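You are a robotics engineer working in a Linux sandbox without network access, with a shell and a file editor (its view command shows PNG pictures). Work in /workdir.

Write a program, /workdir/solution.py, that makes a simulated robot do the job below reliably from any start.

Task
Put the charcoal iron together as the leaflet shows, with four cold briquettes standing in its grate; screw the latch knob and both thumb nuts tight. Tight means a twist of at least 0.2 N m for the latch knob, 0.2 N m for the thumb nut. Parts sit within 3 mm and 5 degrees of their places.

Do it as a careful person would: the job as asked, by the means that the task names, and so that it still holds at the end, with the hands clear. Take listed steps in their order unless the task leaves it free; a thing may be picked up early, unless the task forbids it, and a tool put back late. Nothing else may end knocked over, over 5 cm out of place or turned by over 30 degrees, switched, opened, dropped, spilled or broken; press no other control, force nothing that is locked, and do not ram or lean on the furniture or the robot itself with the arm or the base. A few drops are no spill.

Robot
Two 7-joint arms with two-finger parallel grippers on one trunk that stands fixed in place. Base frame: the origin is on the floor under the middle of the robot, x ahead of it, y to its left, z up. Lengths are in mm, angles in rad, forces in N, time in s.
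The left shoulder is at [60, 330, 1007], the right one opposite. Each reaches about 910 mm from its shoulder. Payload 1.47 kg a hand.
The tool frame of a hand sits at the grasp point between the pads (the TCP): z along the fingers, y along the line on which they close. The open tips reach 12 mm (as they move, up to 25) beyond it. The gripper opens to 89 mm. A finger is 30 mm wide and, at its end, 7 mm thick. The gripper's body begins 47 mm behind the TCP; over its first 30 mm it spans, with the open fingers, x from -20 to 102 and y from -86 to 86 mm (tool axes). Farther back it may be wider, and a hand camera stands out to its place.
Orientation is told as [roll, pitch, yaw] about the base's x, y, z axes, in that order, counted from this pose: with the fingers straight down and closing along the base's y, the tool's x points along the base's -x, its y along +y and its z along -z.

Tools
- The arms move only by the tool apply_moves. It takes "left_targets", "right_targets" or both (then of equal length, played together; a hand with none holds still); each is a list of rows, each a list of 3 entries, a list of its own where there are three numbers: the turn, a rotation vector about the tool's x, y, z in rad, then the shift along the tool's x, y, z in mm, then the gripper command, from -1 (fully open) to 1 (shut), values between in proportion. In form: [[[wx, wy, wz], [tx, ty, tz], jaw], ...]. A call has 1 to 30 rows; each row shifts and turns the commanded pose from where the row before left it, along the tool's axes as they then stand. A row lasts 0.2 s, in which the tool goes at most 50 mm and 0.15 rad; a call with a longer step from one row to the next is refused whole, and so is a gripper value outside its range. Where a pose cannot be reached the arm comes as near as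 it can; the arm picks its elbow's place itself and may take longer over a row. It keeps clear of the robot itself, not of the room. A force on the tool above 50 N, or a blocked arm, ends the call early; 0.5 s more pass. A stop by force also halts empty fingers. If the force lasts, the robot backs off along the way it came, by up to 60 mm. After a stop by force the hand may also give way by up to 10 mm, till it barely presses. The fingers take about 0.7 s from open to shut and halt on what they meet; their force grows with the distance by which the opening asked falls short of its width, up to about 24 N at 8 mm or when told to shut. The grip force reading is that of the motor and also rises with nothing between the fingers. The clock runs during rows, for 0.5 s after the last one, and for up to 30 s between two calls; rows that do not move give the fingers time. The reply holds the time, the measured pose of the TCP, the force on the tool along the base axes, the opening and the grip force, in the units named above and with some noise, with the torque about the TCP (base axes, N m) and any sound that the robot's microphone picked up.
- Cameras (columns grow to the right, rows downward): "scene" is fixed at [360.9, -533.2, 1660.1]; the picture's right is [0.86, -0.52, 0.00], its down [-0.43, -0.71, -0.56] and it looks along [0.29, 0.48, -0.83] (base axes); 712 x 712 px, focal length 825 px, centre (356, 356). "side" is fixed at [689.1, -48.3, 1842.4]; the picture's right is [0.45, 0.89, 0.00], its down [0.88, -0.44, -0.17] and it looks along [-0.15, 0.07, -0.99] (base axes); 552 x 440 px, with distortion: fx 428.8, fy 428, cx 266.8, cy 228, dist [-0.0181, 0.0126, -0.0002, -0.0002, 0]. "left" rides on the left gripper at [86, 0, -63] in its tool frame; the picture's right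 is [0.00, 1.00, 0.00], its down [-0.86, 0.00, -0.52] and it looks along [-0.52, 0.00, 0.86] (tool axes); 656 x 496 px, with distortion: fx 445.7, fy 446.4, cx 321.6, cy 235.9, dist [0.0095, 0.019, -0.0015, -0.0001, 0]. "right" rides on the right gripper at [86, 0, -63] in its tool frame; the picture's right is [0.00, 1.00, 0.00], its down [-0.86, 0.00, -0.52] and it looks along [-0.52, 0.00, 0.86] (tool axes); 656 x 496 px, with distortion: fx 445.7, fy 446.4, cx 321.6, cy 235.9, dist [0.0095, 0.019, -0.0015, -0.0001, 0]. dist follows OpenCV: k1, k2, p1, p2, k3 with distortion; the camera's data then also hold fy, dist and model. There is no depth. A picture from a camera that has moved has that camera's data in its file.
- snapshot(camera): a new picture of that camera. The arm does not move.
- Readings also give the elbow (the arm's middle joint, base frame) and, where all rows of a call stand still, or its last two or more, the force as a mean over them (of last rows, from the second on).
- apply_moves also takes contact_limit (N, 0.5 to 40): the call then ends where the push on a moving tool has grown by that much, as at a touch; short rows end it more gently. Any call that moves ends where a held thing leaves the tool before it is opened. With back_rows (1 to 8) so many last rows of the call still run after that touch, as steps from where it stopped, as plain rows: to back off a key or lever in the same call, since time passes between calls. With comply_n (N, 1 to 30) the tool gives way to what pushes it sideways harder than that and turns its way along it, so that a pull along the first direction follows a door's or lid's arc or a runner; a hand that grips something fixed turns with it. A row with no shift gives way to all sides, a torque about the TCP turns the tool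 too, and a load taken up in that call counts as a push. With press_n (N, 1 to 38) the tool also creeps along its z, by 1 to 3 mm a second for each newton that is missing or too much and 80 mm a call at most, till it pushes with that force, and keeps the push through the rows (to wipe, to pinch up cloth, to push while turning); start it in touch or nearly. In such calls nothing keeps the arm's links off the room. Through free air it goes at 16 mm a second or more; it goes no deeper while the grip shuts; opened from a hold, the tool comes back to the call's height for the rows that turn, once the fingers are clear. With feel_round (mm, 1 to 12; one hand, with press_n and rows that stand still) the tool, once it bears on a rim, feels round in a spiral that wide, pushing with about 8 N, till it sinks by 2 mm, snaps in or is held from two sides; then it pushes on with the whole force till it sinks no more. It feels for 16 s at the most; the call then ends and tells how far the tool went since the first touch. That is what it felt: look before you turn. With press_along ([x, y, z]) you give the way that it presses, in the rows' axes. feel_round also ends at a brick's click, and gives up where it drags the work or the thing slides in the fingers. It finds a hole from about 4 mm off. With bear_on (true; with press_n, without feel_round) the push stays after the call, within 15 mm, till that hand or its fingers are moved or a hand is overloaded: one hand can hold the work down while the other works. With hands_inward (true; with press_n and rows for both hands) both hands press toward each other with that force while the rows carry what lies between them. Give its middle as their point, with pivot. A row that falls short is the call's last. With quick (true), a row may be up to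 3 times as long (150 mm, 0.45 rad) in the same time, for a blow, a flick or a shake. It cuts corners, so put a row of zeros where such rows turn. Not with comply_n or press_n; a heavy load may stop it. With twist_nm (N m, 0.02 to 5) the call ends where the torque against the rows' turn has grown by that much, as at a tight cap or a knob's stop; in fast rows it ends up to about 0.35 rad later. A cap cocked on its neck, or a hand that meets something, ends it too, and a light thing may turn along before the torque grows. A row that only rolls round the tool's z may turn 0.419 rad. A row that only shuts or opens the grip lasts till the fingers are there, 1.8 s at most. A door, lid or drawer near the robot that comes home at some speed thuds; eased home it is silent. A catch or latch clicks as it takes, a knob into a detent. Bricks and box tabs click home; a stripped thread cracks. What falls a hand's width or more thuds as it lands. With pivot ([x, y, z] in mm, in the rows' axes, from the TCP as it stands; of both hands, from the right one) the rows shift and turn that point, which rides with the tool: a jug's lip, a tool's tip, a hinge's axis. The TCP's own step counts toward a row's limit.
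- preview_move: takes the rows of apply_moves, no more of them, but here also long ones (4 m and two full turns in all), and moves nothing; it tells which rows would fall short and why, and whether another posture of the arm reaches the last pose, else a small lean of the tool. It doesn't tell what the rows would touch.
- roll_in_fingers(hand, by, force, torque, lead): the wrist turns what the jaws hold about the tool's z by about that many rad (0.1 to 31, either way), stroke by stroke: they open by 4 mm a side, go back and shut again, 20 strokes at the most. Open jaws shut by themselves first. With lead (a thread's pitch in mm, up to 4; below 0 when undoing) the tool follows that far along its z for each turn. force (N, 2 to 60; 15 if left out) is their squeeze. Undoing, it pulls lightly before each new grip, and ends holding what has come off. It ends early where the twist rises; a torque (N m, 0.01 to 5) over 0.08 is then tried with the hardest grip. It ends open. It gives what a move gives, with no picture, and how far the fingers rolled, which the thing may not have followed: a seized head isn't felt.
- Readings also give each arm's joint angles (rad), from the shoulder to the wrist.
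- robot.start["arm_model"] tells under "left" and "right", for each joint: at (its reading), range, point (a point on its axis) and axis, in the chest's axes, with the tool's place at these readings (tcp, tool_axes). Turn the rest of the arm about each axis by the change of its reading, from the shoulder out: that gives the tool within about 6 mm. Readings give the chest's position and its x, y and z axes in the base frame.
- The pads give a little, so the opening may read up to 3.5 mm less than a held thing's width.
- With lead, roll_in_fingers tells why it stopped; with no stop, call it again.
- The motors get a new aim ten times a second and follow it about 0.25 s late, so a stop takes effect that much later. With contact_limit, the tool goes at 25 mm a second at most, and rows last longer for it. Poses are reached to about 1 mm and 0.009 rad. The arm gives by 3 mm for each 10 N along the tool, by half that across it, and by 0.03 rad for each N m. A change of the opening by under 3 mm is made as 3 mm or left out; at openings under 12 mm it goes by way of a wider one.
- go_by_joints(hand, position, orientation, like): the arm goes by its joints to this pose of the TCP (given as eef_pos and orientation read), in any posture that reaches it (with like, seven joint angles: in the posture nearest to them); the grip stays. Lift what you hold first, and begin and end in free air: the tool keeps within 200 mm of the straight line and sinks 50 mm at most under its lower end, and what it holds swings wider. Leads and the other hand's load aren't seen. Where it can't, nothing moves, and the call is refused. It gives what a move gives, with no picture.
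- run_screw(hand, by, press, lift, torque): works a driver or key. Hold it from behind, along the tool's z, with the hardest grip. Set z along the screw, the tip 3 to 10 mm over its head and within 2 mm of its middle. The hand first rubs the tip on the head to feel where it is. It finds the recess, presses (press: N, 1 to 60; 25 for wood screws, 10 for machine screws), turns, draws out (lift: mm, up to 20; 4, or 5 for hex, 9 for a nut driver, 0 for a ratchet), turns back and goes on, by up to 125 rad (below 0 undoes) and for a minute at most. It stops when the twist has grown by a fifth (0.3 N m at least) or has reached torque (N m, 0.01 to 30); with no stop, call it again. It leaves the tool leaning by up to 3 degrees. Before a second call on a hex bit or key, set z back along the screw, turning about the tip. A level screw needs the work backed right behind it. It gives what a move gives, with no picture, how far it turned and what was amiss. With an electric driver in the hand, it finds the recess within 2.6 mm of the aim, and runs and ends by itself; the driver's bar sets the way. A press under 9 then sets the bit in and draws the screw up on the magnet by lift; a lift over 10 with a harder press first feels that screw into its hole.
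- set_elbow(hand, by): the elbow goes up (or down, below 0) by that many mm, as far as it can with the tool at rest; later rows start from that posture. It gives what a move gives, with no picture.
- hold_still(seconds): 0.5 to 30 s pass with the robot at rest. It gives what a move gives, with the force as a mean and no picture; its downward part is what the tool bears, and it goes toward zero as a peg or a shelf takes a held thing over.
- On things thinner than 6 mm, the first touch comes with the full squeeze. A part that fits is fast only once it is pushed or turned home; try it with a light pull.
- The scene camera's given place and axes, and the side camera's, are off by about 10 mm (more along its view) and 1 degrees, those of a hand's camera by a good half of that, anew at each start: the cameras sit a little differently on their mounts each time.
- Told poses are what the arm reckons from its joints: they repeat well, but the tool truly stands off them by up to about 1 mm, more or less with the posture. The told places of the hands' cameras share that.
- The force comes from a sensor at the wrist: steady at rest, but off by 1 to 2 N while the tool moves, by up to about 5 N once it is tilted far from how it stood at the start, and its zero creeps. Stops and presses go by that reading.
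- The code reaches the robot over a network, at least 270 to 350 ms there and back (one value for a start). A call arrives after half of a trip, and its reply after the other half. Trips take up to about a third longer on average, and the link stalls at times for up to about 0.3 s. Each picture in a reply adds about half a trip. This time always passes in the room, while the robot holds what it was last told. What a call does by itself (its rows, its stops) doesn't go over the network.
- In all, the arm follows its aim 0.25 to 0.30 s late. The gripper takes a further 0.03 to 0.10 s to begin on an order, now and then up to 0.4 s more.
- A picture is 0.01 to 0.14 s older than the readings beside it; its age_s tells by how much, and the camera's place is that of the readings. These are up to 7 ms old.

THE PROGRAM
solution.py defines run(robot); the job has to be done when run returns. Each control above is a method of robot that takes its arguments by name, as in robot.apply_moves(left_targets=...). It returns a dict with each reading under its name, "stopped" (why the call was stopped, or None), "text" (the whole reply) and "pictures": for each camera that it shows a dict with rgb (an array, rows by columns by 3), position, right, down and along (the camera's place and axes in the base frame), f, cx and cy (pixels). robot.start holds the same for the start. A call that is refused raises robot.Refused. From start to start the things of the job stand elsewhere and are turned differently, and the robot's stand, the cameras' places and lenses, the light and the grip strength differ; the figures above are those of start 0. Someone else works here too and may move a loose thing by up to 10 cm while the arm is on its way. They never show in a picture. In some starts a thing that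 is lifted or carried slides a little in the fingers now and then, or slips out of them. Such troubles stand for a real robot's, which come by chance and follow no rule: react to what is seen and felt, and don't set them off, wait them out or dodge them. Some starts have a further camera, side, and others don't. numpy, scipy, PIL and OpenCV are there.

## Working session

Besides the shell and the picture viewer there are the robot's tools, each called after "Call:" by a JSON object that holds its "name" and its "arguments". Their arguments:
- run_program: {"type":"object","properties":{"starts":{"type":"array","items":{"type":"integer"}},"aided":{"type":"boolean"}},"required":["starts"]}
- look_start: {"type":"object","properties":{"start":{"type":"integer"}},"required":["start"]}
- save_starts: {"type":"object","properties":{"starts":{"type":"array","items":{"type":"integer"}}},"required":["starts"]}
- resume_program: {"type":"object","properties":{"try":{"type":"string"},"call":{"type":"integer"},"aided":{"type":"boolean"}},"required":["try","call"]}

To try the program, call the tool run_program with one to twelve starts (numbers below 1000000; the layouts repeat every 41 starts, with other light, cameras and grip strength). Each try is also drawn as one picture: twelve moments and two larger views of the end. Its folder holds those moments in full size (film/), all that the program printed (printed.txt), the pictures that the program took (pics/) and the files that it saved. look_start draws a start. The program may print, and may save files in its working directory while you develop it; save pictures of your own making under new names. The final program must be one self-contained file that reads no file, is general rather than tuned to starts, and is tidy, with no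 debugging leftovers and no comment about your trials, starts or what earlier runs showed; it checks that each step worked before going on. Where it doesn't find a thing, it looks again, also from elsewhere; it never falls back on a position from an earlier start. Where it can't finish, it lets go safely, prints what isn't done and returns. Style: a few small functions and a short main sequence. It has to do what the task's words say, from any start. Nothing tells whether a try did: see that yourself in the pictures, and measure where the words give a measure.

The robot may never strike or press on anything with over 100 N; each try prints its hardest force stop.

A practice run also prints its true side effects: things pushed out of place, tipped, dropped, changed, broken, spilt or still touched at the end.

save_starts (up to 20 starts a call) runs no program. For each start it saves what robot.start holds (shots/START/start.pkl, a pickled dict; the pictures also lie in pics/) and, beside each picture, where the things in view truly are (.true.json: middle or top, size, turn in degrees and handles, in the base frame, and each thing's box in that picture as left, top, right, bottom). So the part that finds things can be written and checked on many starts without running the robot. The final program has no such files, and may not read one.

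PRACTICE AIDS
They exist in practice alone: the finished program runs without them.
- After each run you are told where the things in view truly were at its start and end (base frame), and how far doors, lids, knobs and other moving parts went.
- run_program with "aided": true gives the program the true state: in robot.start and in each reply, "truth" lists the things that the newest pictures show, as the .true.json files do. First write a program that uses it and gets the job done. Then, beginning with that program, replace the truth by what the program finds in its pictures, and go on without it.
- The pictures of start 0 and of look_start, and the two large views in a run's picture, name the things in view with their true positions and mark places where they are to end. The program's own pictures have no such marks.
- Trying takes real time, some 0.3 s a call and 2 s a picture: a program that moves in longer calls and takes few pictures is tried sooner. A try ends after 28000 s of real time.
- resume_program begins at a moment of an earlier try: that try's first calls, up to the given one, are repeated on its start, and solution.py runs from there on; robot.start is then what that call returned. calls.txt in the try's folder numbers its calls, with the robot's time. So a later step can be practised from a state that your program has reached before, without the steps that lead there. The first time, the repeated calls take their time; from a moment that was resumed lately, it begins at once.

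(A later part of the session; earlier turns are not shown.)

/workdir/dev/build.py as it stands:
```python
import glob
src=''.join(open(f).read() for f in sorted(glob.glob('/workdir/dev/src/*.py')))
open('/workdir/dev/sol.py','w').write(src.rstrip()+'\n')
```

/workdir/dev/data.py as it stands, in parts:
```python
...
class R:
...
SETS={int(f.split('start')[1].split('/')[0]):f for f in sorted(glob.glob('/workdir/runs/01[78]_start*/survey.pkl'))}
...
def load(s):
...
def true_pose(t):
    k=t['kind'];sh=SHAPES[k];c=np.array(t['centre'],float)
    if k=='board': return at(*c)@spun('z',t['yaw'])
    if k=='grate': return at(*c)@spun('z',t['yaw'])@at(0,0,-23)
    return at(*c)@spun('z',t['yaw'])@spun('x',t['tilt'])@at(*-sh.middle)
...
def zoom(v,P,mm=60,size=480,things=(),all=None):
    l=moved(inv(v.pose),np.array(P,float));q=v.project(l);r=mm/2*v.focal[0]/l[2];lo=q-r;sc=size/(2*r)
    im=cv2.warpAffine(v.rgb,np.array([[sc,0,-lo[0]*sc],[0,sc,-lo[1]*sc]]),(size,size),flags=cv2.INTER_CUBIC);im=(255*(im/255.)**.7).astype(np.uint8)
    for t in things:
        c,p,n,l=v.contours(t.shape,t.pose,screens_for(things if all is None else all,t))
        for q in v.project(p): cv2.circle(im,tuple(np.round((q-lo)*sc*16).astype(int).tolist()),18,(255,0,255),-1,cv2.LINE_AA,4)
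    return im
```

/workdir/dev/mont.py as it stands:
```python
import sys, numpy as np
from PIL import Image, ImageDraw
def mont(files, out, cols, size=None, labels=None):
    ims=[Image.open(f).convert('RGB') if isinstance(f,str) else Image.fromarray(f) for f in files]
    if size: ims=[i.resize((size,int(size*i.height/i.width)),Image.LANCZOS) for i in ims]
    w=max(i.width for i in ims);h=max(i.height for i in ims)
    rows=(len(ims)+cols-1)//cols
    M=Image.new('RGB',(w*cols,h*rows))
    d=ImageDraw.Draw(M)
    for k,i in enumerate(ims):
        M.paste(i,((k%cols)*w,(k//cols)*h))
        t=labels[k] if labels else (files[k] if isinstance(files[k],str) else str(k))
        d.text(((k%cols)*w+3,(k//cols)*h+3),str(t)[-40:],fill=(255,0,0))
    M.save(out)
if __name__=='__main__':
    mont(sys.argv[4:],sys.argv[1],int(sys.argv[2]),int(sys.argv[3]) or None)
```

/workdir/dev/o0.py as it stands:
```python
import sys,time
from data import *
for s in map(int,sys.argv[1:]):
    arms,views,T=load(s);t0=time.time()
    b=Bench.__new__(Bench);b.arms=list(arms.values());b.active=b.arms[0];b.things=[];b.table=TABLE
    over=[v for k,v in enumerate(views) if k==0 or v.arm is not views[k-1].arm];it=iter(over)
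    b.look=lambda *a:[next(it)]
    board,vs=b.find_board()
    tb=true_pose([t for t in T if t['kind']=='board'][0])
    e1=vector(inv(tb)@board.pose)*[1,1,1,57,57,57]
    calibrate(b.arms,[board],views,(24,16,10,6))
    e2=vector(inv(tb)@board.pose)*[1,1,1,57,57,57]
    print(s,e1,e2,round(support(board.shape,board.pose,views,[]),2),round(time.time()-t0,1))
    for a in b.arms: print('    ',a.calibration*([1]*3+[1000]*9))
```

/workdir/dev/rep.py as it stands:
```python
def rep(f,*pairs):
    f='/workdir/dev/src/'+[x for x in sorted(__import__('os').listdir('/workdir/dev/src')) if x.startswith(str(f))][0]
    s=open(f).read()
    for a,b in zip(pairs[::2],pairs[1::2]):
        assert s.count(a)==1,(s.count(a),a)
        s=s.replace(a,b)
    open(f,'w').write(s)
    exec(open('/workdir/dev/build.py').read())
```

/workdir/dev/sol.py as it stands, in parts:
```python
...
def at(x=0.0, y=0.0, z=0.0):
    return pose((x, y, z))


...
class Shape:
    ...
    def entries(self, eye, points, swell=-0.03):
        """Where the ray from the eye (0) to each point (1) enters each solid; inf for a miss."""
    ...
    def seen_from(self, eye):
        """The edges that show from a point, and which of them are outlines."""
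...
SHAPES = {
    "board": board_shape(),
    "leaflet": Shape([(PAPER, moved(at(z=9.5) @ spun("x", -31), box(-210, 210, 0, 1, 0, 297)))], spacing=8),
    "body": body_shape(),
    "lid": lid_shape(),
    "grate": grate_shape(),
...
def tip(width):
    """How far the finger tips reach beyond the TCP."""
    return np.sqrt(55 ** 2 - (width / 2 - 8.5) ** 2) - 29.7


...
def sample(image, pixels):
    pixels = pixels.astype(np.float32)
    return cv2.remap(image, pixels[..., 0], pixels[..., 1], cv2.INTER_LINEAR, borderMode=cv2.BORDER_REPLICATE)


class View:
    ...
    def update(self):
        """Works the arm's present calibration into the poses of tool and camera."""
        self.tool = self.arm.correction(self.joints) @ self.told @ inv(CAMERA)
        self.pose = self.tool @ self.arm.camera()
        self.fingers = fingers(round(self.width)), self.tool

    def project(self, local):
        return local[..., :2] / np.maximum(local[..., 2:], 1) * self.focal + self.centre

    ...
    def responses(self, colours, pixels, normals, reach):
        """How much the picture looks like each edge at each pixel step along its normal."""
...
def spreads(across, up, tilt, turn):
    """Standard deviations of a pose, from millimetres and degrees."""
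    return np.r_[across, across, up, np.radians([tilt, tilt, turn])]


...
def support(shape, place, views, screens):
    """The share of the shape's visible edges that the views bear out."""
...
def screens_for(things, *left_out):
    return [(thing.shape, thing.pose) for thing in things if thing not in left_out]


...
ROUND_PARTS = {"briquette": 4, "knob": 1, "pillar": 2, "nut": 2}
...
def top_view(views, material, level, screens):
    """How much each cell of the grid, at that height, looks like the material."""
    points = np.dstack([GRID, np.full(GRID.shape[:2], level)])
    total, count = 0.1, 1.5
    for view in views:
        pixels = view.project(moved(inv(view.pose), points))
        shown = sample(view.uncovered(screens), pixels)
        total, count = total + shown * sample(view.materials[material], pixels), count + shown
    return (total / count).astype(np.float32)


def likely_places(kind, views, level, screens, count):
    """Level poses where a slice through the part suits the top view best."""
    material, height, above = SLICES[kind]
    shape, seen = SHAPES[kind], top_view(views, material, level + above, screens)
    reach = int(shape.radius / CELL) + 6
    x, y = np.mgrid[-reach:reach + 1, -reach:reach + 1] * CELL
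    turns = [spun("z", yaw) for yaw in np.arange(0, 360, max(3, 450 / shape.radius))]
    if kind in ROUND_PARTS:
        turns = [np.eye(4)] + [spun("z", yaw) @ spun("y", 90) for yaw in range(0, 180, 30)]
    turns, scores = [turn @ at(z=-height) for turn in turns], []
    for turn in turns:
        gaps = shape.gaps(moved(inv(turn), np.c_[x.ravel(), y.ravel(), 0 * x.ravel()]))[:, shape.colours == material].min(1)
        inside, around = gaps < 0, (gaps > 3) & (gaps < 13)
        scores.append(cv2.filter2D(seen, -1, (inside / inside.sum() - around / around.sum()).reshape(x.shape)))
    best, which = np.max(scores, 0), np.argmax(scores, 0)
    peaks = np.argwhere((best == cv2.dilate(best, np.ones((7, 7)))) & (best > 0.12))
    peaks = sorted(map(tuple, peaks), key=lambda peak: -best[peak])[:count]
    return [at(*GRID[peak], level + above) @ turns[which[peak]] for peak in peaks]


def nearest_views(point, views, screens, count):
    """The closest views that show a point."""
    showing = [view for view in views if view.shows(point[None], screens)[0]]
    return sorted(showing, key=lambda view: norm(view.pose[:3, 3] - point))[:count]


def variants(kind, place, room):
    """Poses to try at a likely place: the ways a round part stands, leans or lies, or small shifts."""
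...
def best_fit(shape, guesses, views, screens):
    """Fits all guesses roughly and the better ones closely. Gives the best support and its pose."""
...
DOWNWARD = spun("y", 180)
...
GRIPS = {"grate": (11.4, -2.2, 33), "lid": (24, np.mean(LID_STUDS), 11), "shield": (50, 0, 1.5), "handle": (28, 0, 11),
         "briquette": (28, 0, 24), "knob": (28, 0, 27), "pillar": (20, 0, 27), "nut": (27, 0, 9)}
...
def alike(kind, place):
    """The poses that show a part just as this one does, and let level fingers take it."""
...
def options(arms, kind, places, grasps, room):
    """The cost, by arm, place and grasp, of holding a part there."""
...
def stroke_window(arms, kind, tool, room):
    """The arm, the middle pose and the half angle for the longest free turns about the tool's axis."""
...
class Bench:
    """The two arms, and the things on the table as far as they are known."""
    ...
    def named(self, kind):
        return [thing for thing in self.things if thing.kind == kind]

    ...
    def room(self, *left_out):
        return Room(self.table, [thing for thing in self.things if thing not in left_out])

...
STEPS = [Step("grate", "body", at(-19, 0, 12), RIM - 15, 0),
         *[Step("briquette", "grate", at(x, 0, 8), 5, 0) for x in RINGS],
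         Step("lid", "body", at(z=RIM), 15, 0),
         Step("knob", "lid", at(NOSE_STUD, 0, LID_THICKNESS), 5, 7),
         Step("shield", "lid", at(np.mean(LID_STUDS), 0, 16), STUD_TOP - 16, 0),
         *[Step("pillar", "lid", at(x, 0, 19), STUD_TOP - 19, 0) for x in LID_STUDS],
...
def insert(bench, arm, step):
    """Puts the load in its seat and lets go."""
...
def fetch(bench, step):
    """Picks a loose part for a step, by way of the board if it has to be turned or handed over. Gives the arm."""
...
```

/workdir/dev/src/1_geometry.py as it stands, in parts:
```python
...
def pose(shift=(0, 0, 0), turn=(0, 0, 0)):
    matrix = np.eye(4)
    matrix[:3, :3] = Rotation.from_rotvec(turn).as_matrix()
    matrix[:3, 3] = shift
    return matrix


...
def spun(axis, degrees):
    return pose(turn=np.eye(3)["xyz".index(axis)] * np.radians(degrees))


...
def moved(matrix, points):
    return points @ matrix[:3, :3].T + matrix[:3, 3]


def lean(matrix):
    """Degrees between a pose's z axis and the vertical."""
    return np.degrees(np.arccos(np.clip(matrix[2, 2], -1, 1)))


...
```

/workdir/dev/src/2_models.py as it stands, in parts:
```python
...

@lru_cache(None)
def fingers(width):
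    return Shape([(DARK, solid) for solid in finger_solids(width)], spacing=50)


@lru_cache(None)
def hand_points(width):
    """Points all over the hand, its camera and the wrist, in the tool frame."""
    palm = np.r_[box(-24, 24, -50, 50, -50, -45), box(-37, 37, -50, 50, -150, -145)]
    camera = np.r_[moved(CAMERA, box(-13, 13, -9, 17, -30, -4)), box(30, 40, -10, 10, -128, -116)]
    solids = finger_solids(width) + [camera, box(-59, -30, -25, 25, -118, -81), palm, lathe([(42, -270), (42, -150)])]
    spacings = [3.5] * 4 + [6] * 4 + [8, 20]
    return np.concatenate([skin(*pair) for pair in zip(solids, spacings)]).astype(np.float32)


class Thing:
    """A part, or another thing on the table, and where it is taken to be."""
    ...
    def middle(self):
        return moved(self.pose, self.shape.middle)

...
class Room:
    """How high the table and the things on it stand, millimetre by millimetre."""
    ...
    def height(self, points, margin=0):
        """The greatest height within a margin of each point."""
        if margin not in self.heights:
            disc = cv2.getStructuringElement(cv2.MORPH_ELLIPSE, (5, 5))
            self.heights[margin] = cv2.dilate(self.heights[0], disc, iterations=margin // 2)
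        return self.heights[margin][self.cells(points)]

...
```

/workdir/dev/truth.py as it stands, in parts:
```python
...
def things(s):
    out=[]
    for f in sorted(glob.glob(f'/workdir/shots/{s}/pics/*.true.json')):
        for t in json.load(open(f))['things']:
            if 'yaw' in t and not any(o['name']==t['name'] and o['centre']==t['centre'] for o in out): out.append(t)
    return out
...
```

View /tmp/a.png

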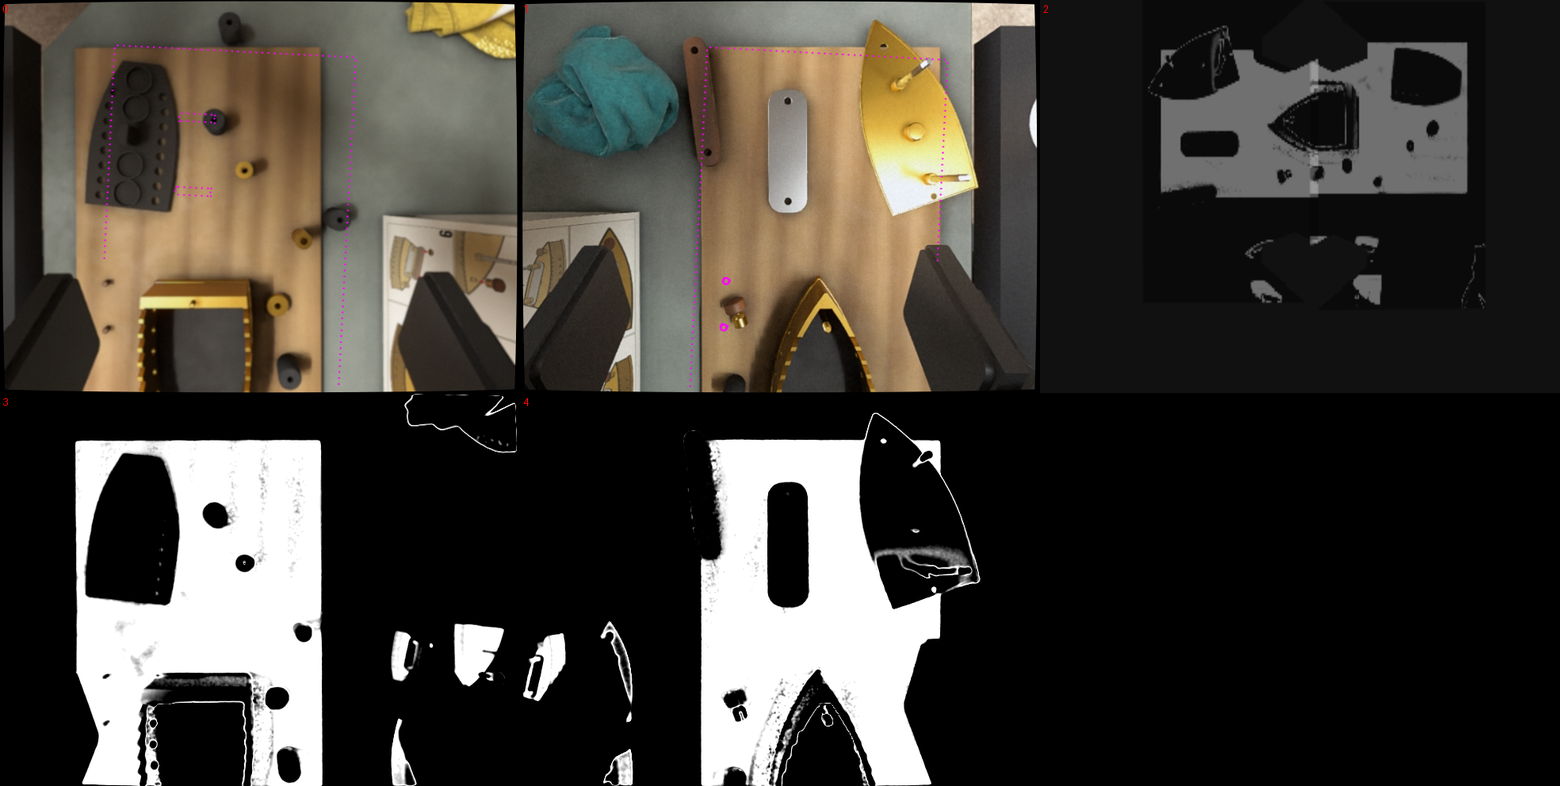

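```bash
cd /workdir/dev; cat > /tmp/e.py <<'E'
from rep import rep
rep(4,'''    reach = int(shape.radius / CELL) + 6
    x, y = np.mgrid[-reach:reach + 1, -reach:reach + 1] * CELL
    turns = [spun("z", yaw) for yaw in np.arange(0, 360, max(3, 450 / shape.radius))]
    if kind in ROUND_PARTS:
        turns = [np.eye(4)] + [spun("z", yaw) @ spun("y", 90) for yaw in range(0, 180, 30)]
    turns, scores = [turn @ at(z=-height) for turn in turns], []
    for turn in turns:
        gaps = shape.gaps(moved(inv(turn), np.c_[x.ravel(), y.ravel(), 0 * x.ravel()]))[:, shape.colours == material].min(1)
        inside, around = gaps < 0, (gaps > 3) & (gaps < 13)
        scores.append(cv2.filter2D(seen, -1, (inside / inside.sum() - around / around.sum()).reshape(x.shape)))
    best, which = np.max(scores, 0), np.argmax(scores, 0)
''','''    attitudes = [(0, yaw) for yaw in np.arange(0, 180 if kind == "board" else 360, 450 / shape.radius)]
    if kind in ROUND_PARTS:
        attitudes = [(0, 0)] + [(90, yaw) for yaw in range(0, 180, 30)]
    turns, scores = [spun("z", yaw) @ spun("y", tilt) @ at(z=-height) for tilt, yaw in attitudes], []
    for tilt, yaw in attitudes:
        plain = template(kind, tilt)
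        turn = cv2.getRotationMatrix2D((len(plain) // 2, len(plain) // 2), yaw, 1)
        scores.append(cv2.filter2D(seen, -1, cv2.warpAffine(plain, turn, plain.shape)))
    best, which = np.max(scores, 0), np.argmax(scores, 0)
''','''def likely_places(''','''@lru_cache(None)
def template(kind, tilt):
    """Weights on the grid for the rim of a slice through the part, against the ground around it."""
    (material, height, _), shape = SLICES[kind], SHAPES[kind]
    reach = int(shape.radius / CELL) + 6
    x, y = np.mgrid[-reach:reach + 1, -reach:reach + 1] * CELL
    points = moved(at(z=height) @ spun("y", -tilt), np.c_[x.ravel(), y.ravel(), 0 * x.ravel()])
    gaps = shape.gaps(points)[:, shape.colours == material].min(1).reshape(x.shape)
    inside = (gaps < 0) & (cv2.distanceTransform((gaps < 0).astype(np.uint8), cv2.DIST_L2, 3) < 7)
    around = (gaps > 3) & (gaps < 13)
    return (inside / inside.sum() - around / around.sum()).astype(np.float32)


def likely_places(''','''    shape, seen = SHAPES[kind], top_view(views, material, level + above, screens)
''','''    shape, seen = SHAPES[kind], top_view(views, material, level + above, screens)
''','''    total, count = 0.1, 1.5
''','''    total, count = np.full(GRID.shape[:2], 0.1), 1.5
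''')
E
PYTHONPATH=. python3 /tmp/e.py; python3 o0.py 1 2 4 5 7 9 13 17 19 21 26 30 | grep -v '^  '; python3 -m cProfile -s cumtime o1.py 13 | head -50
```

```text
1 [-10.2    0.87  -2.04  -0.08   0.56   0.84] [-0.52 -0.39 -0.52 -0.07 -0.03  0.06] 0.73 1.2
2 [-6.98 -0.65 -2.46 -0.16  0.33  0.24] [ 0.3  -0.69 -1.21 -0.09 -0.01 -0.02] 0.79 1.1
4 [ 2.59 -4.18  5.09 -0.06 -1.65  0.52] [-0.29 -0.39 -0.67  0.03  0.    0.02] 0.77 1.1
5 [-2.9   5.23 -5.79 -0.17  0.11  0.31] [-0.3   0.12 -0.99  0.02  0.    0.01] 0.82 1.1
7 [ 2.87  0.21  3.57  0.    1.49 -0.04] [ 0.02 -0.19 -0.34  0.02 -0.05  0.04] 0.81 1.0
9 [ 1.42  2.11  1.69 -0.17 -0.33  0.51] [-0.1  -0.17 -0.57  0.   -0.05  0.05] 0.71 1.0
13 [-2.33 -4.79  2.75 -0.05 -0.93  0.49] [-0.48 -0.67 -0.96 -0.11 -0.06  0.05] 0.74 1.1
17 [ 1.55  1.05 10.23  0.03  0.19  1.07] [-0.1  -1.2   0.35 -0.25 -0.06  0.08] 0.73 1.2
19 [-1.76 -0.32  2.61  0.08 -0.93  0.16] [-0.33 -0.41 -0.98 -0.01  0.    0.04] 0.75 1.1
21 [ 0.17 -0.08  0.13  0.08  0.13  0.89] [-1.15 -0.23 -0.64  0.05  0.02  0.05] 0.75 1.2
26 [-0.82 -6.41 -0.72 -0.32  0.53 -0.89] [-0.53  0.03 -0.66  0.13  0.04  0.02] 0.82 1.1
30 [-8.74  3.63  2.32  0.03 -0.24 -0.05] [-1.28 -0.29 -0.2  -0.1  -0.03  0.15] 0.74 1.2
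13 46 bo:0.60,0.20 li:0.62,0.19 gr:0.64,0.18 sh:0.80,0.53 ha:0.78,0.29 br:0.68,0.67,0.58,0.47,0.38 kn:0.66,0.08 pi:0.65,0.54,0.35 nu:0.70,0.69,0.41 ['briquette 3.9 14~0']
         17907718 function calls (17234038 primitive calls) in 47.609 seconds

   Ordered by: cumulative time

   ncalls  tottime  percall  cumtime  percall filename:lineno(function)
    534/1    0.003    0.000   47.610   47.610 {built-in method builtins.exec}
        1    0.000    0.000   47.610   47.610 o1.py:1(<module>)
        1    0.000    0.000   46.364   46.364 sol.py:1085(survey)
        2    0.000    0.000   41.430   20.715 sol.py:1103(spot)
        9    0.000    0.000   41.107    4.567 o1.py:10(cand)
        9    0.002    0.000   41.106    4.567 sol.py:630(candidates)
       50    0.005    0.000   37.823    0.756 sol.py:604(best_fit)
    24218    1.222    0.000   36.077    0.001 sol.py:444(match)
     1236    0.276    0.000   33.275    0.027 sol.py:483(fit)
    19170    0.605    0.000   31.666    0.002 sol.py:459(equations)
    24244    0.971    0.000   28.419    0.001 sol.py:418(contours)
    83817   11.256    0.000   18.524    0.000 sol.py:153(entries)
    24244    1.356    0.000   14.518    0.001 sol.py:162(seen_from)
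        1    0.000    0.000   12.644   12.644 sol.py:1115(complete)
    25908    1.883    0.000   10.864    0.000 sol.py:390(shows)
   167672    7.264    0.000    7.264    0.000 {method 'reduceat' of 'numpy.ufunc' objects}
     1210    0.037    0.000    6.925    0.006 sol.py:500(support)
   139934    0.052    0.000    6.814    0.000 {built-in method builtins.sorted}
     1238    0.002    0.000    6.751    0.005 sol.py:608(<genexpr>)
    23794    2.252    0.000    5.630    0.000 sol.py:433(responses)
       10    0.006    0.001    3.441    0.344 sol.py:570(likely_places)
   560774    3.255    0.000    3.255    0.000 {method 'reduce' of 'numpy.ufunc' objects}
    51007    0.060    0.000    2.308    0.000 sol.py:361(sample)
    51007    2.158    0.000    2.158    0.000 {remap}
      669    2.153    0.003    2.153    0.003 {filter2D}
   186613    0.834    0.000    1.806    0.000 _linalg.py:557(inv)
        2    0.025    0.013    1.793    0.897 sol.py:514(calibrate)
    46530    0.536    0.000    1.753    0.000 numeric.py:1556(cross)
    78657    0.337    0.000    1.571    0.000 _linalg.py:2623(norm)
   153240    1.495    0.000    1.495    0.000 sol.py:387(project)
    19898    0.088    0.000    1.442    0.000 sol.py:471(adjoint)
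        1    0.000    0.000    1.265    1.265 sol.py:647(leaflet_place)
   425442    1.235    0.000    1.235    0.000 sol.py:49(moved)
       55    0.001    0.000    1.149    0.021 sol.py:613(settled)
       72    0.002    0.000    1.110    0.015 __init__.py:1(<module>)
   139741    0.297    0.000    1.094    0.000 numeric.py:1482(moveaxis)
    76516    0.795    0.000    1.047    0.000 _index_tricks_impl.py:344(__getitem__)
        1    0.000    0.000    1.012    1.012 sol.py:1075(find_board)
       10    0.017    0.002    0.977    0.098 sol.py:546(top_view)
    83968    0.041    0.000    0.814    0.000 {method 'min' of 'numpy.ndarray' objects}
    96990    0.046    0.000    0.797    0.000 {method 'sum' of 'numpy.ndarray' objects}
    84036    0.024    0.000    0.773    0.000 _methods.py:45(_amin)
    96990    0.025    0.000    0.751    0.000 _methods.py:49(_sum)
        1    0.001    0.001    0.678    0.678 data.py:9(load)
```

```bash
cd /workdir/dev; cat > /tmp/b.py <<'E'
import sys,time;sys.path.insert(0,'/workdir/dev')
from sol import *
def e2(self, eye, points, swell=-0.03):
    near=(self.planes[:, :3] @ eye + self.planes[:, 3] - swell)
    rate=((eye-points)@self.planes[:,:3].T).astype(np.float32)   # near-far
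    crossing=near.astype(np.float32)/(rate+np.float32(1e-12))
    enter=np.maximum.reduceat(crossing*(rate>0),self.first,1)
    leave=np.minimum.reduceat(np.where(rate>0,np.float32(9),crossing),self.first,1)
    return np.where(enter<leave,enter,np.inf)
for k in SHAPES:
    sh=SHAPES[k];eye=np.array([100,50,300.]);p=sh.seen_from(eye)[0]['point']
    t=time.time();[sh.entries(eye,p) for _ in range(50)];t1=time.time()-t
    t=time.time();[e2(sh,eye,p) for _ in range(50)];t2=time.time()-t
    t=time.time();[sh.seen_from(eye) for _ in range(50)];t3=time.time()-t
    print(k,len(sh.planes),len(sh.edges),len(p),round(t1*20,2),round(t2*20,2),round(t3*20,2))
E
python3 /tmp/b.py; export OMP_NUM_THREADS=1 OPENBLAS_NUM_THREADS=1; (python3 o1.py 1 2 4 5 7 9 > /tmp/a1.txt 2>&1 & python3 o1.py 17 19 21 26 30 > /tmp/a2.txt 2>&1; wait); cat /tmp/a1.txt /tmp/a2.txt
```

```text
board 70 780 384 0.17 0.13 0.25
leaflet 6 360 178 0.03 0.03 0.07
body 484 3213 1022 3.3 2.44 4.15
lid 262 2539 787 1.05 0.74 1.27
grate 150 1020 634 0.47 0.32 0.59
shield 30 356 228 0.05 0.04 0.09
handle 30 484 214 0.04 0.04 0.09
briquette 122 600 86 0.05 0.03 0.1
knob 124 660 53 0.04 0.03 0.1
pillar 198 624 91 0.08 0.05 0.15
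nut 52 240 55 0.03 0.02 0.06
  around [669.46  77.79 751.66] {'briquette': 1}
  TOUR
  TOUR
  TOUR
not found: briquette
1 47 bo:0.68,0.13 li:0.58,0.17 gr:0.64,0.21 sh:0.84,0.53 ha:0.81,0.25 br:0.74,0.71,0.68,0.39,0.38 kn:0.76,0.06 pi:0.70,0.69,0.28 nu:0.75,0.66,0.39 br: br: br: br: []
2 41 bo:0.67,0.15 li:0.63,0.16 gr:0.69,0.18 sh:0.85,0.61 ha:0.86,0.29 br:0.77,0.72,0.67,0.66,0.30 kn:0.77,0.07 pi:0.73,0.65,0.37 nu:0.78,0.69,0.40 []
4 41 bo:0.66,0.11 li:0.63,0.17 gr:0.60,0.25 sh:0.81,0.53 ha:0.78 br:0.74,0.71,0.66,0.54,0.25 kn:0.75 pi:0.72,0.66,0.25 nu:0.70,0.69,0.37 []
  around [367.66 167.28 739.28] {'briquette': 1}
  TOUR
  TOUR
  TOUR
not found: briquette
5 43 bo:0.69,0.13 li:0.64,0.16 gr:0.51,0.17 sh:0.88,0.57 ha:0.82,0.26 br:0.75,0.71,0.71,0.38,0.28 kn:0.69 pi:0.64,0.60,0.31 nu:0.77,0.72,0.41 br: br: br: br: []
7 41 bo:0.73,0.12 li:0.67,0.18 gr:0.70,0.20 sh:0.90,0.57 ha:0.81,0.28 br:0.75,0.74,0.73,0.70,0.35 kn:0.79 pi:0.79,0.76,0.28 nu:0.74,0.73,0.39 []
  around [300.51 103.25 751.15] {'briquette': 1}
  TOUR
  TOUR
  TOUR
not found: briquette
9 40 bo:0.65,0.16 li:0.59,0.17 gr:0.71,0.19 sh:0.85,0.51 ha:0.88,0.17 br:0.74,0.71,0.62,0.35,0.26 kn:0.69,0.23 pi:0.68,0.67,0.27 nu:0.69,0.64,0.40 br: br: br: br: []
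17 48 bo:0.56,0.15 li:0.56,0.21 gr:0.61,0.18 sh:0.84,0.53 ha:0.74 br:0.66,0.65,0.62,0.57,0.43 kn:0.70,0.25 pi:0.64,0.60,0.39 nu:0.66,0.64,0.40 []
  around [350.76 -16.94 739.59] {'briquette': 1}
  TOUR
  TOUR
  TOUR
not found: briquette
19 40 bo:0.66,0.14 li:0.64,0.19 gr:0.64,0.23 sh:0.82,0.51 ha:0.78,0.28 br:0.77,0.72,0.63,0.36,0.35 kn:0.64 pi:0.69,0.66,0.33 nu:0.73,0.68,0.40 br: br: br: br: []
  around [611.35 -35.59 748.96] {'body': 1}
  TOUR
  TOUR
  TOUR
not found: body
21 65 bo:0.36,0.17 li:0.58,0.18 gr:0.69,0.22 sh:0.87,0.54 ha:0.82,0.32 bo:0.35,0.17 br:0.79,0.76,0.74,0.68,0.32 kn:0.69,0.08 pi:0.69,0.67,0.36 nu:0.75,0.58,0.38 bo: bo: bo: bo: []
26 41 bo:0.73,0.11 li:0.65,0.19 gr:0.70,0.17 sh:0.88,0.58 ha:0.86,0.28 br:0.76,0.74,0.73,0.56,0.34 kn:0.71 pi:0.77,0.72,0.27 nu:0.77,0.73,0.39 []
30 42 bo:0.68,0.12 li:0.62,0.18 gr:0.59,0.19 sh:0.85,0.61 ha:0.79,0.27 br:0.71,0.64,0.53,0.47,0.35 kn:0.68 pi:0.67,0.59,0.30 nu:0.71,0.67,0.37 ['briquette 177.0 56~0']
```

```bash
cd /workdir/dev; cat >> data.py <<'E'
def loadall(s):
    arms,views,T=load(s);c,th=pickle.load(open(f'/tmp/all{s}.pkl','rb'))
    for a,x in zip(arms.values(),c): a.calibration=x
    for v in views: v.update()
    return arms,views,T,[Thing(*x) for x in th]
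E
cat > d5.py <<'E'
from data import *
from mont import mont
ims=[];lab=[]
for s,P in [(1,(669,78)),(5,(367,167)),(9,(300,103)),(19,(350,-17)),(13,None),(30,None)]:
    arms,views,T,th=loadall(s)
    br=[t for t in th if t.kind=='briquette']
    tb=[t for t in T if t['kind']=='briquette']
    o=max(tb,key=lambda t:min(norm(b.middle()-t['centre']) for b in br))
    others=[t for t in th if t.kind not in ROUND_PARTS];room=Room(740,others)
    print(s,o['centre'],o['tilt'],o['yaw'])
    cov=screens_for(t for t in others if t.kind!='board')
    for k,pl in enumerate(likely_places('briquette',views,752,cov,11)):
        m=moved(pl,SHAPES['briquette'].middle)
        if norm(m[:2]-o['centre'][:2])<30:
            near=nearest_views(m+(0,0,10),views,screens_for(others),5)
            q,p=best_fit(SHAPES['briquette'],variants('briquette',pl,room),near,screens_for(others))
            print('   seed',k,m,round(lean(pl)),'->',round(q,2),moved(p,SHAPES['briquette'].middle),round(lean(p)),len(near))
            break
    else: print('   no seed');near=nearest_views(np.array(o['centre'])+(0,0,10),views,screens_for(others),5);p=true_pose(o)
    for v in near: ims.append(zoom(v,o['centre'],80,300,[Thing('briquette',p)],others));lab.append(s)
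    while len(ims)%5: ims.append(np.zeros((300,300,3),np.uint8));lab.append('')
mont(ims,'/tmp/a.png',10,190,lab)
E
python3 d5.py
```

```text
1 [705.0, 78.0, 754.0] 90 -89.0
   seed 4 [686.  80. 755.] 90 -> 0.39 [691.54  78.08 750.09] 69 5
5 [367.0, 167.0, 760.0] 0 -168.0
   seed 3 [374. 168. 755.] 0 -> 0.45 [368.88 167.29 760.6 ] 7 5
9 [268.0, 103.0, 754.0] 90 92.0
   seed 3 [290. 104. 755.] 0 -> 0.35 [277.7  103.05 749.49] 114 5
19 [752.0, 109.0, 759.0] 68 37.0
   seed 2 [742. 108. 755.] 90 -> 0.34 [742.06 108.59 755.16] 63 5
13 [657.0, -114.0, 772.0] 0 54.0
   seed 0 [ 666. -116.  755.] 90 -> 0.47 [ 660.95 -113.75  771.46] 15 5
30 [751.0, -94.0, 754.0] 90 88.0
   seed 3 [734. -96. 755.] 90 -> 0.35 [739.56 -93.04 753.58] 96 5
```

View /tmp/a.png

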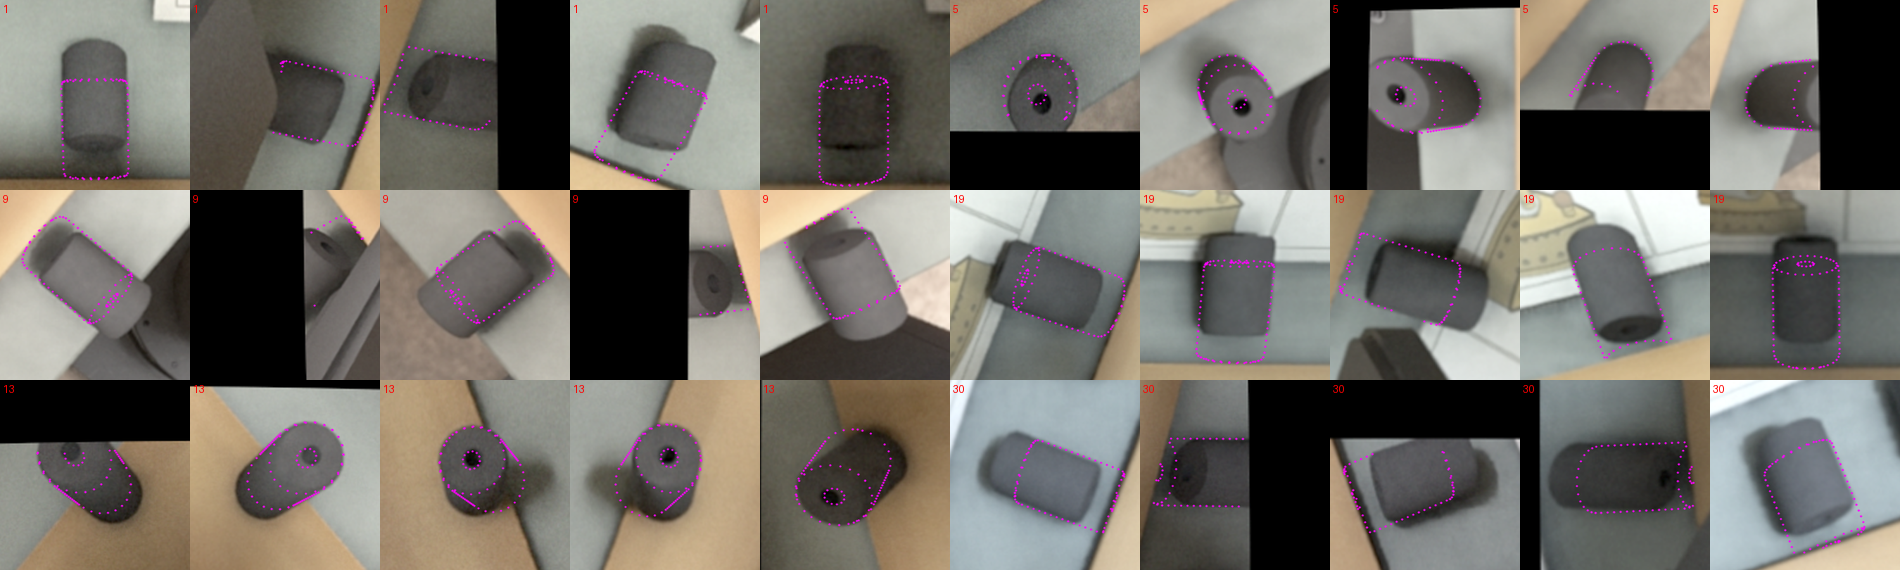

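```bash
cd /workdir/dev; cat > /tmp/e.py <<'E'
from rep import rep
rep(3,'''    def responses(self, colours, pixels, normals, reach):
        """How much the picture looks like each edge at each pixel step along its normal."""
        lines = pixels[:, None] + normals[:, None] * np.arange(-reach - 3, reach + 4)[:, None]
        profile = sample(self.contrast, lines)
        strength = norm(profile[:, 4:-2] - profile[:, 2:-4], axis=2)
        fitting = np.full_like(strength, 0.55)
        for colour in set(colours) - {-1}:
            inside = sample(self.materials[colour], lines[colours == colour])
            fitting[colours == colour] = (0.3 + 0.7 * inside[:, :-6]) * (1 - 0.6 * inside[:, 6:])
        return strength, fitting
''','''    def responses(self, colours, pixels, normals, blur):
        """For each edge at each of its pixels: the contrast across it, and how well the colours suit."""
        pixels, normals = pixels.astype(np.float32), normals[:, None].astype(np.float32)
        strength = norm(sample(self.contrast, pixels + blur * normals) - sample(self.contrast, pixels - blur * normals), axis=2)
        fitting = np.full_like(strength, 0.55)
        for colour in set(colours) - {-1}:
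            inside, outside = (sample(self.materials[colour], (pixels + step * normals)[colours == colour]) for step in (-3, 3))
            fitting[colours == colour] = (0.3 + 0.7 * inside) * (1 - 0.6 * outside)
        return strength, fitting
''','''        strength, fitting = self.responses(colours, self.project(points), normals, reach + 1)
''','''        lines = self.project(points)[:, None] + normals[:, None] * np.arange(-reach - 1, reach + 2)[:, None]
        strength, fitting = self.responses(colours, lines, normals, 1)
''','''    pixels = pixels.astype(np.float32)
    return cv2.remap(image, pixels[..., 0], pixels[..., 1], cv2''','''    return cv2.remap(image, np.ascontiguousarray(pixels, np.float32), None, cv2''')
rep(4,'''def variants(kind, place, room):
    """Poses to try at a likely place: the ways a round part stands, leans or lies, or small shifts."""
    if kind not in ROUND_PARTS:
        return [place @ at(x, y) @ spun("z", yaw) for x, y, yaw in itertools.product((-5, 0, 5), (-2, 2), (-1, 1))]
    pivot = at(z=SLICES[kind][1])
    guesses = [at(*(place @ pivot)[:3, 3]) @ spun("z", yaw) @ spun("y", tilt) @ inv(pivot)
               for tilt, step in ((0, 360), (30, 90), (60, 45), (90, 30)) for yaw in range(0, 360, step)]
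    return [at(z=-gap) @ guess for gap, guess in zip(room.gaps(guesses, SHAPES[kind].corners, 0), guesses)]


def best_fit(shape, guesses, views, screens):
    """Fits all guesses roughly and the better ones closely. Gives the best support and its pose."""
    for reaches, kept in (((12, 8, 5), 4), ((9, 7, 5, 4, 3, 3), 1)):
        guesses = [fit(shape, guess, views, screens, reaches, spreads(8, 4, 12, 12)) for guess in guesses]
        rated = sorted(((support(shape, guess, views, screens), k) for k, guess in enumerate(guesses)), reverse=True)
        guesses = [guesses[k] for _, k in rated[:kept]]
    return rated[0][0], guesses[0]
''','''def variants(kind, place):
    """Poses to try at a likely place: the ways a round part stands, leans or lies, or small turns."""
    if kind not in ROUND_PARTS:
        return [place @ spun("z", yaw) for yaw in range(-6, 7, 2)]
    pivot = at(z=SLICES[kind][1])
    return [at(*(place @ pivot)[:3, 3]) @ spun("z", yaw) @ spun("y", tilt) @ inv(pivot)
            for tilt, step in ((0, 360), (30, 60), (60, 45), (90, 20)) for yaw in range(0, 360, step)]


def scan(kind, place, views, screens, room):
    """Slides a pose over the ground to where its edges best meet those of the views. Gives the score and the pose."""
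    shape, shifts = SHAPES[kind], np.mgrid[-20:21:2, -20:21:2, :1].reshape(3, -1).T.astype(np.float32)
    if kind in ROUND_PARTS:
        corners = moved(place, shape.corners[::3])[:, None] + shifts
        shifts[:, 2] = (room.height(corners) - corners[..., 2]).max(0)
    scores, expected = 0 * shifts[:, 0], 40
    for view in views:
        contours = view.contours(shape, place, screens)
        colours, points, normals, lengths = (array[::len(array) // 50 + 1] for array in contours)
        if len(points):
            strength, fitting = view.responses(colours, view.project(points[:, None] + shifts @ view.pose[:3, :3]), normals, 2)
            scores, expected = scores + lengths @ (strength / (strength + 0.08) * fitting), expected + lengths.sum()
    return scores.max() / expected, at(*shifts[scores.argmax()]) @ place


def best_fit(kind, place, views, screens, room):
    """The pose near a likely place that the views bear out best, and its support."""
    shape = SHAPES[kind]
    scanned = sorted((scan(kind, guess, views, screens, room) for guess in variants(kind, place)), key=lambda pair: -pair[0])
    fitted = [fit(shape, guess, views, screens, (9, 7, 5, 4, 3, 3), spreads(5, 4, 12, 12)) for _, guess in scanned[:4]]
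    return max(((support(shape, guess, views, screens), guess) for guess in fitted), key=lambda pair: pair[0])
''','best_fit(shape, variants(kind, place, room), near, screens)','best_fit(kind, place, near, screens, room)')
E
PYTHONPATH=. python3 /tmp/e.py; export OMP_NUM_THREADS=1 OPENBLAS_NUM_THREADS=1; (python3 o1.py 1 2 4 5 7 9 > /tmp/a1.txt 2>&1 & python3 o1.py 13 17 19 21 26 30 > /tmp/a2.txt 2>&1; wait); cat /tmp/a1.txt /tmp/a2.txt
```

```text
1 29 bo:0.68,0.13 li:0.58,0.20 gr:0.64,0.22 sh:0.84,0.44 ha:0.80,0.23 br:0.74,0.71,0.68,0.58,0.46 kn:0.76,0.07 pi:0.70,0.69,0.29 nu:0.75,0.66,0.40 []
2 28 bo:0.67,0.15 li:0.63,0.16 gr:0.69,0.18 sh:0.85,0.45 ha:0.86,0.27 br:0.77,0.72,0.67,0.66,0.30 kn:0.77,0.08 pi:0.74,0.65,0.36 nu:0.77,0.68,0.38 []
4 26 bo:0.66,0.12 li:0.63,0.16 gr:0.60,0.26 sh:0.81,0.38 ha:0.79 br:0.74,0.71,0.70,0.66,0.23 kn:0.75 pi:0.72,0.67,0.29 nu:0.70,0.69,0.36 []
5 29 bo:0.69,0.14 li:0.63,0.16 gr:0.51,0.15 sh:0.88,0.49 ha:0.82,0.29 br:0.75,0.74,0.70,0.70,0.27 kn:0.69 pi:0.64,0.60,0.33 nu:0.77,0.72,0.38 []
7 30 bo:0.73,0.12 li:0.67,0.18 gr:0.70,0.19 sh:0.90,0.44 ha:0.81,0.23 br:0.75,0.74,0.73,0.70,0.33 kn:0.79 pi:0.79,0.76,0.30 nu:0.74,0.73,0.41 []
9 29 bo:0.65,0.16 li:0.60,0.18 gr:0.71,0.19 sh:0.85,0.37 ha:0.88,0.16 br:0.74,0.71,0.63,0.60,0.29 kn:0.69,0.21 pi:0.69,0.67,0.27 nu:0.69,0.65,0.37 []
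13 28 bo:0.60,0.20 li:0.62,0.19 gr:0.64,0.18 sh:0.80,0.46 ha:0.78,0.23 br:0.68,0.67,0.66,0.57,0.38 kn:0.66,0.09 pi:0.65,0.54,0.36 nu:0.70,0.69,0.40 []
17 30 bo:0.56,0.17 li:0.54,0.21 gr:0.61,0.17 sh:0.84,0.39 ha:0.74 br:0.66,0.65,0.63,0.58,0.42 kn:0.70,0.26 pi:0.65,0.60,0.38 nu:0.65,0.64,0.42 []
19 27 bo:0.65,0.16 li:0.64,0.18 gr:0.64,0.25 sh:0.82,0.41 ha:0.78,0.21 br:0.77,0.72,0.68,0.63,0.43 kn:0.64 pi:0.69,0.66,0.36 nu:0.73,0.68,0.43 []
21 28 bo:0.68,0.18 li:0.58,0.16 gr:0.69,0.21 sh:0.87,0.42 ha:0.82,0.32 br:0.79,0.77,0.76,0.74,0.30 kn:0.71,0.18 pi:0.70,0.67,0.33 nu:0.76,0.70,0.36 []
26 29 bo:0.73,0.11 li:0.65,0.17 gr:0.70,0.18 sh:0.88,0.47 ha:0.86,0.22 br:0.76,0.74,0.73,0.55,0.31 kn:0.71 pi:0.77,0.72,0.30 nu:0.77,0.72,0.32 []
30 30 bo:0.68,0.13 li:0.62,0.18 gr:0.59,0.20 sh:0.85,0.51 ha:0.79,0.25 br:0.71,0.63,0.54,0.53,0.41 kn:0.68 pi:0.67,0.59,0.30 nu:0.72,0.69,0.36 []
```

```bash
cd /workdir/dev; python3 -c "
from rep import rep
rep(7,'SURE = 0.45','SURE = 0.5')"
cat > o2.py <<'E'
"offline: planner"
import sys,time
from data import *
import sol
def desc(kind,place,tool):
    t=tool;return f"tilt{np.degrees(np.arcsin(np.clip(t[2,0],-1,1))):.0f}"
for s in map(int,sys.argv[1:]):
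    d=pickle.load(open(SETS[s],'rb'));r=R();r.start=d['start']
    b=Bench(r);c,th=pickle.load(open(f'/tmp/all{s}.pkl','rb'));b.things=[Thing(*x) for x in th];b.table=b.things[0].pose[2,3]-12
    out=[];T0=time.time()
    def pick(bench,arm,part,tool):
        arm.load,arm.grasp=part,inv(part.pose)@tool;bench.things.remove(part)
        out.append(f"{arm.name[0]}{lean(part.pose):.0f}/{desc(0,0,tool)}")
    def set_down(bench,arm,target):
        part,arm.load=arm.load,None;part.pose=target;bench.things.append(part);out.append(f">({target[0,3]:.0f},{target[1,3]:.0f})")
    sol.pick,sol.set_down=pick,set_down
    for step in STEPS:
        t0=time.time();out.append('| '+step.kind[:2])
        try:
            arm=sol.fetch(b,step);host,=b.named(step.host)
            targets=alike(step.kind,host.pose@step.seat@at(z=step.thread))
            costs=options([arm],step.kind,targets,arm.grasp[None],b.room()).ravel();out.append(f"c{costs.min():.0f}")
            part,arm.load=arm.load,None;part.pose=targets[costs.argmin()]
        except Setback as e:
            out.append('FAIL');part=[p for p in b.named(step.kind) if p.loose][0];b.things.remove(part);part.pose=b.named(step.host)[0].pose@step.seat@at(z=step.thread)
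        b.things.append(part);part.loose=False
        if step.thread:
            seat=b.named(step.host)[0].pose@step.seat;width,_,height=GRIPS[part.kind]
            tool=at(*part.pose[:2,3],seat[2,3]+height-4.5)@DOWNWARD@at(z=-tip(width))
            try: a,t,h=stroke_window(b.arms,part.kind,tool,b.room(part));out.append(f"w{a.name[0]}{h:.0f}")
            except Setback: out.append('NOWINDOW')
            part.pose=part.pose@at(z=-step.thread)
        if time.time()-t0>8: out.append(f"[{time.time()-t0:.0f}s]")
    print(s,round(time.time()-T0),' '.join(out),flush=True)
E
export OMP_NUM_THREADS=1 OPENBLAS_NUM_THREADS=1; (timeout 500 python3 o2.py 1 2 4 5 7 9 > /tmp/a1.txt 2>&1 & timeout 500 python3 o2.py 13 17 19 21 26 30 > /tmp/a2.txt 2>&1; wait); cat /tmp/a1.txt /tmp/a2.txt
```

```text
1 14 | gr l0/tilt-0 c0 | br r0/tilt0 c0 | br r0/tilt-0 c0 | br r0/tilt0 c0 | br r88/tilt-32 >(435,55) r0/tilt-0 c2 | li r0/tilt0 c0 | kn r89/tilt14 c1 wr55 | sh r0/tilt0 c0 | pi l0/tilt0 c1 | pi l89/tilt-14 c1 | ha r0/tilt0 c0 | nu r0/tilt0 c0 wl85 | nu r0/tilt-0 c0 wr85
2 10 | gr r0/tilt0 c0 | br l0/tilt-0 c0 | br r0/tilt0 c0 | br r88/tilt62 cinf | br r88/tilt62 cinf | li r0/tilt-0 c0 | kn l89/tilt59 c1 wr55 | sh r0/tilt0 c0 | pi l0/tilt-0 c1 | pi l0/tilt-0 c1 | ha r0/tilt0 c0 | nu r0/tilt0 c0 wr85 | nu r0/tilt0 c0 wl85
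4 15 | gr l0/tilt-0 c0 | br l0/tilt-0 c0 | br l0/tilt-0 c0 | br r0/tilt0 c0 | br l0/tilt0 c1 | li r0/tilt0 c1 | kn l89/tilt59 c1 wl55 | sh r0/tilt-15 c0 | pi l0/tilt-0 c1 | pi l88/tilt-17 cinf | ha r0/tilt15 c0 | nu r0/tilt15 c1 wl85 | nu l29/tilt16 c0 wl85
5 9 | gr l7/tilt0 c0 | br l0/tilt-0 c0 | br l0/tilt0 c0 | br r0/tilt-0 c0 | br l0/tilt0 c2 | li r0/tilt0 c0 | kn r91/tilt-1 c1 wr55 | sh r0/tilt0 c0 | pi l0/tilt0 c1 | pi l0/tilt-0 c1 | ha r0/tilt0 c0 | nu r0/tilt-0 c0 wl85 | nu r0/tilt0 c0 wr85
7 17 | gr l0/tilt0 c0 | br l0/tilt-0 c0 | br l0/tilt0 c0 | br l0/tilt-0 c0 | br r63/tilt27 >(345,-78) l90/tilt60 cinf | li r0/tilt-0 c0 | kn l90/tilt15 c2 wr55 | sh r0/tilt-0 c0 | pi l0/tilt0 c1 | pi l0/tilt0 c1 | ha r0/tilt-0 c0 | nu l0/tilt0 c0 wl85 | nu r61/tilt-46 c0 wr85
9 10 | gr l0/tilt-0 c0 | br l0/tilt-0 c0 | br l0/tilt0 c0 | br l0/tilt-0 c0 | br r88/tilt58 c1 | li r0/tilt-0 c0 | kn r89/tilt-22 c0 wr55 | sh r0/tilt-0 c0 | pi l0/tilt-0 c1 | pi l0/tilt-0 c1 | ha r0/tilt-0 c0 | nu l0/tilt-0 c0 wr85 | nu l0/tilt-15 c0 wr85
13 12 | gr l0/tilt0 c0 | br r0/tilt-0 c0 | br r0/tilt-0 c0 | br l0/tilt0 c0 | br r87/tilt-41 cinf | li r0/tilt0 c0 | kn l90/tilt60 c1 wr55 | sh r0/tilt0 c0 | pi l0/tilt-0 c1 | pi l0/tilt0 c1 | ha r0/tilt0 c0 | nu l58/tilt43 c0 wr85 | nu r55/tilt10 c1 wl85
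17 9 | gr l0/tilt0 c0 | br l0/tilt0 c0 | br l0/tilt0 c0 | br r0/tilt0 c0 | br l0/tilt-0 c1 | li l0/tilt-0 c0 | kn r90/tilt60 c0 wr55 | sh r0/tilt-0 c0 | pi l0/tilt0 c1 | pi l0/tilt0 c1 | ha r0/tilt0 c0 | nu r0/tilt-0 c0 wr85 | nu r59/tilt-44 c0 wr85
19 14 | gr l0/tilt-0 c0 | br l0/tilt-0 c0 | br l0/tilt-0 c0 | br l0/tilt-0 c0 | br l67/tilt23 >(408,195) r90/tilt60 cinf | li r0/tilt-0 c0 | kn FAIL wl55 | sh r0/tilt-0 c0 | pi l0/tilt0 c1 | pi r0/tilt0 c1 | ha r0/tilt0 c0 | nu l0/tilt0 c0 wl85 | nu r0/tilt-0 c0 wl85
21 11 | gr l0/tilt-0 c0 | br l0/tilt-0 c0 | br l0/tilt-0 c0 | br l0/tilt15 c0 | br r89/tilt46 >(505,156) r0/tilt-0 c2 | li r0/tilt-0 c0 | kn r90/tilt-0 c1 wr55 | sh r0/tilt0 c0 | pi l0/tilt-0 c1 | pi r0/tilt-0 c1 | ha r0/tilt0 c0 | nu l0/tilt0 c0 wl85 | nu r0/tilt-0 c0 wr85
26 20 | gr l0/tilt-0 c0 | br l0/tilt0 c0 | br l89/tilt61 cinf | br l88/tilt47 >(425,-20) r0/tilt-0 c0 | br l70/tilt20 >(480,220) r90/tilt75 cinf | li r0/tilt-0 c0 | kn r91/tilt-1 c1 wl55 | sh r0/tilt-0 c0 | pi l0/tilt-0 c1 | pi l0/tilt0 c1 | ha r0/tilt-0 c0 | nu l0/tilt0 c0 wl85 | nu r0/tilt-0 c0 wr85
30 28 | gr r0/tilt-0 c0 | br l0/tilt-0 c0 | br l0/tilt-0 c0 | br r88/tilt-17 >(425,56) r0/tilt-0 c0 [9s] | br r88/tilt32 >(482,81) l90/tilt60 cinf | li r0/tilt0 c0 | kn r90/tilt-0 c1 wr55 | sh r0/tilt0 c0 | pi l0/tilt-0 c1 | pi r90/tilt-23 cinf | ha r0/tilt0 c0 | nu r0/tilt-0 c0 wr85 | nu l57/tilt-42 c0 wr85
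```

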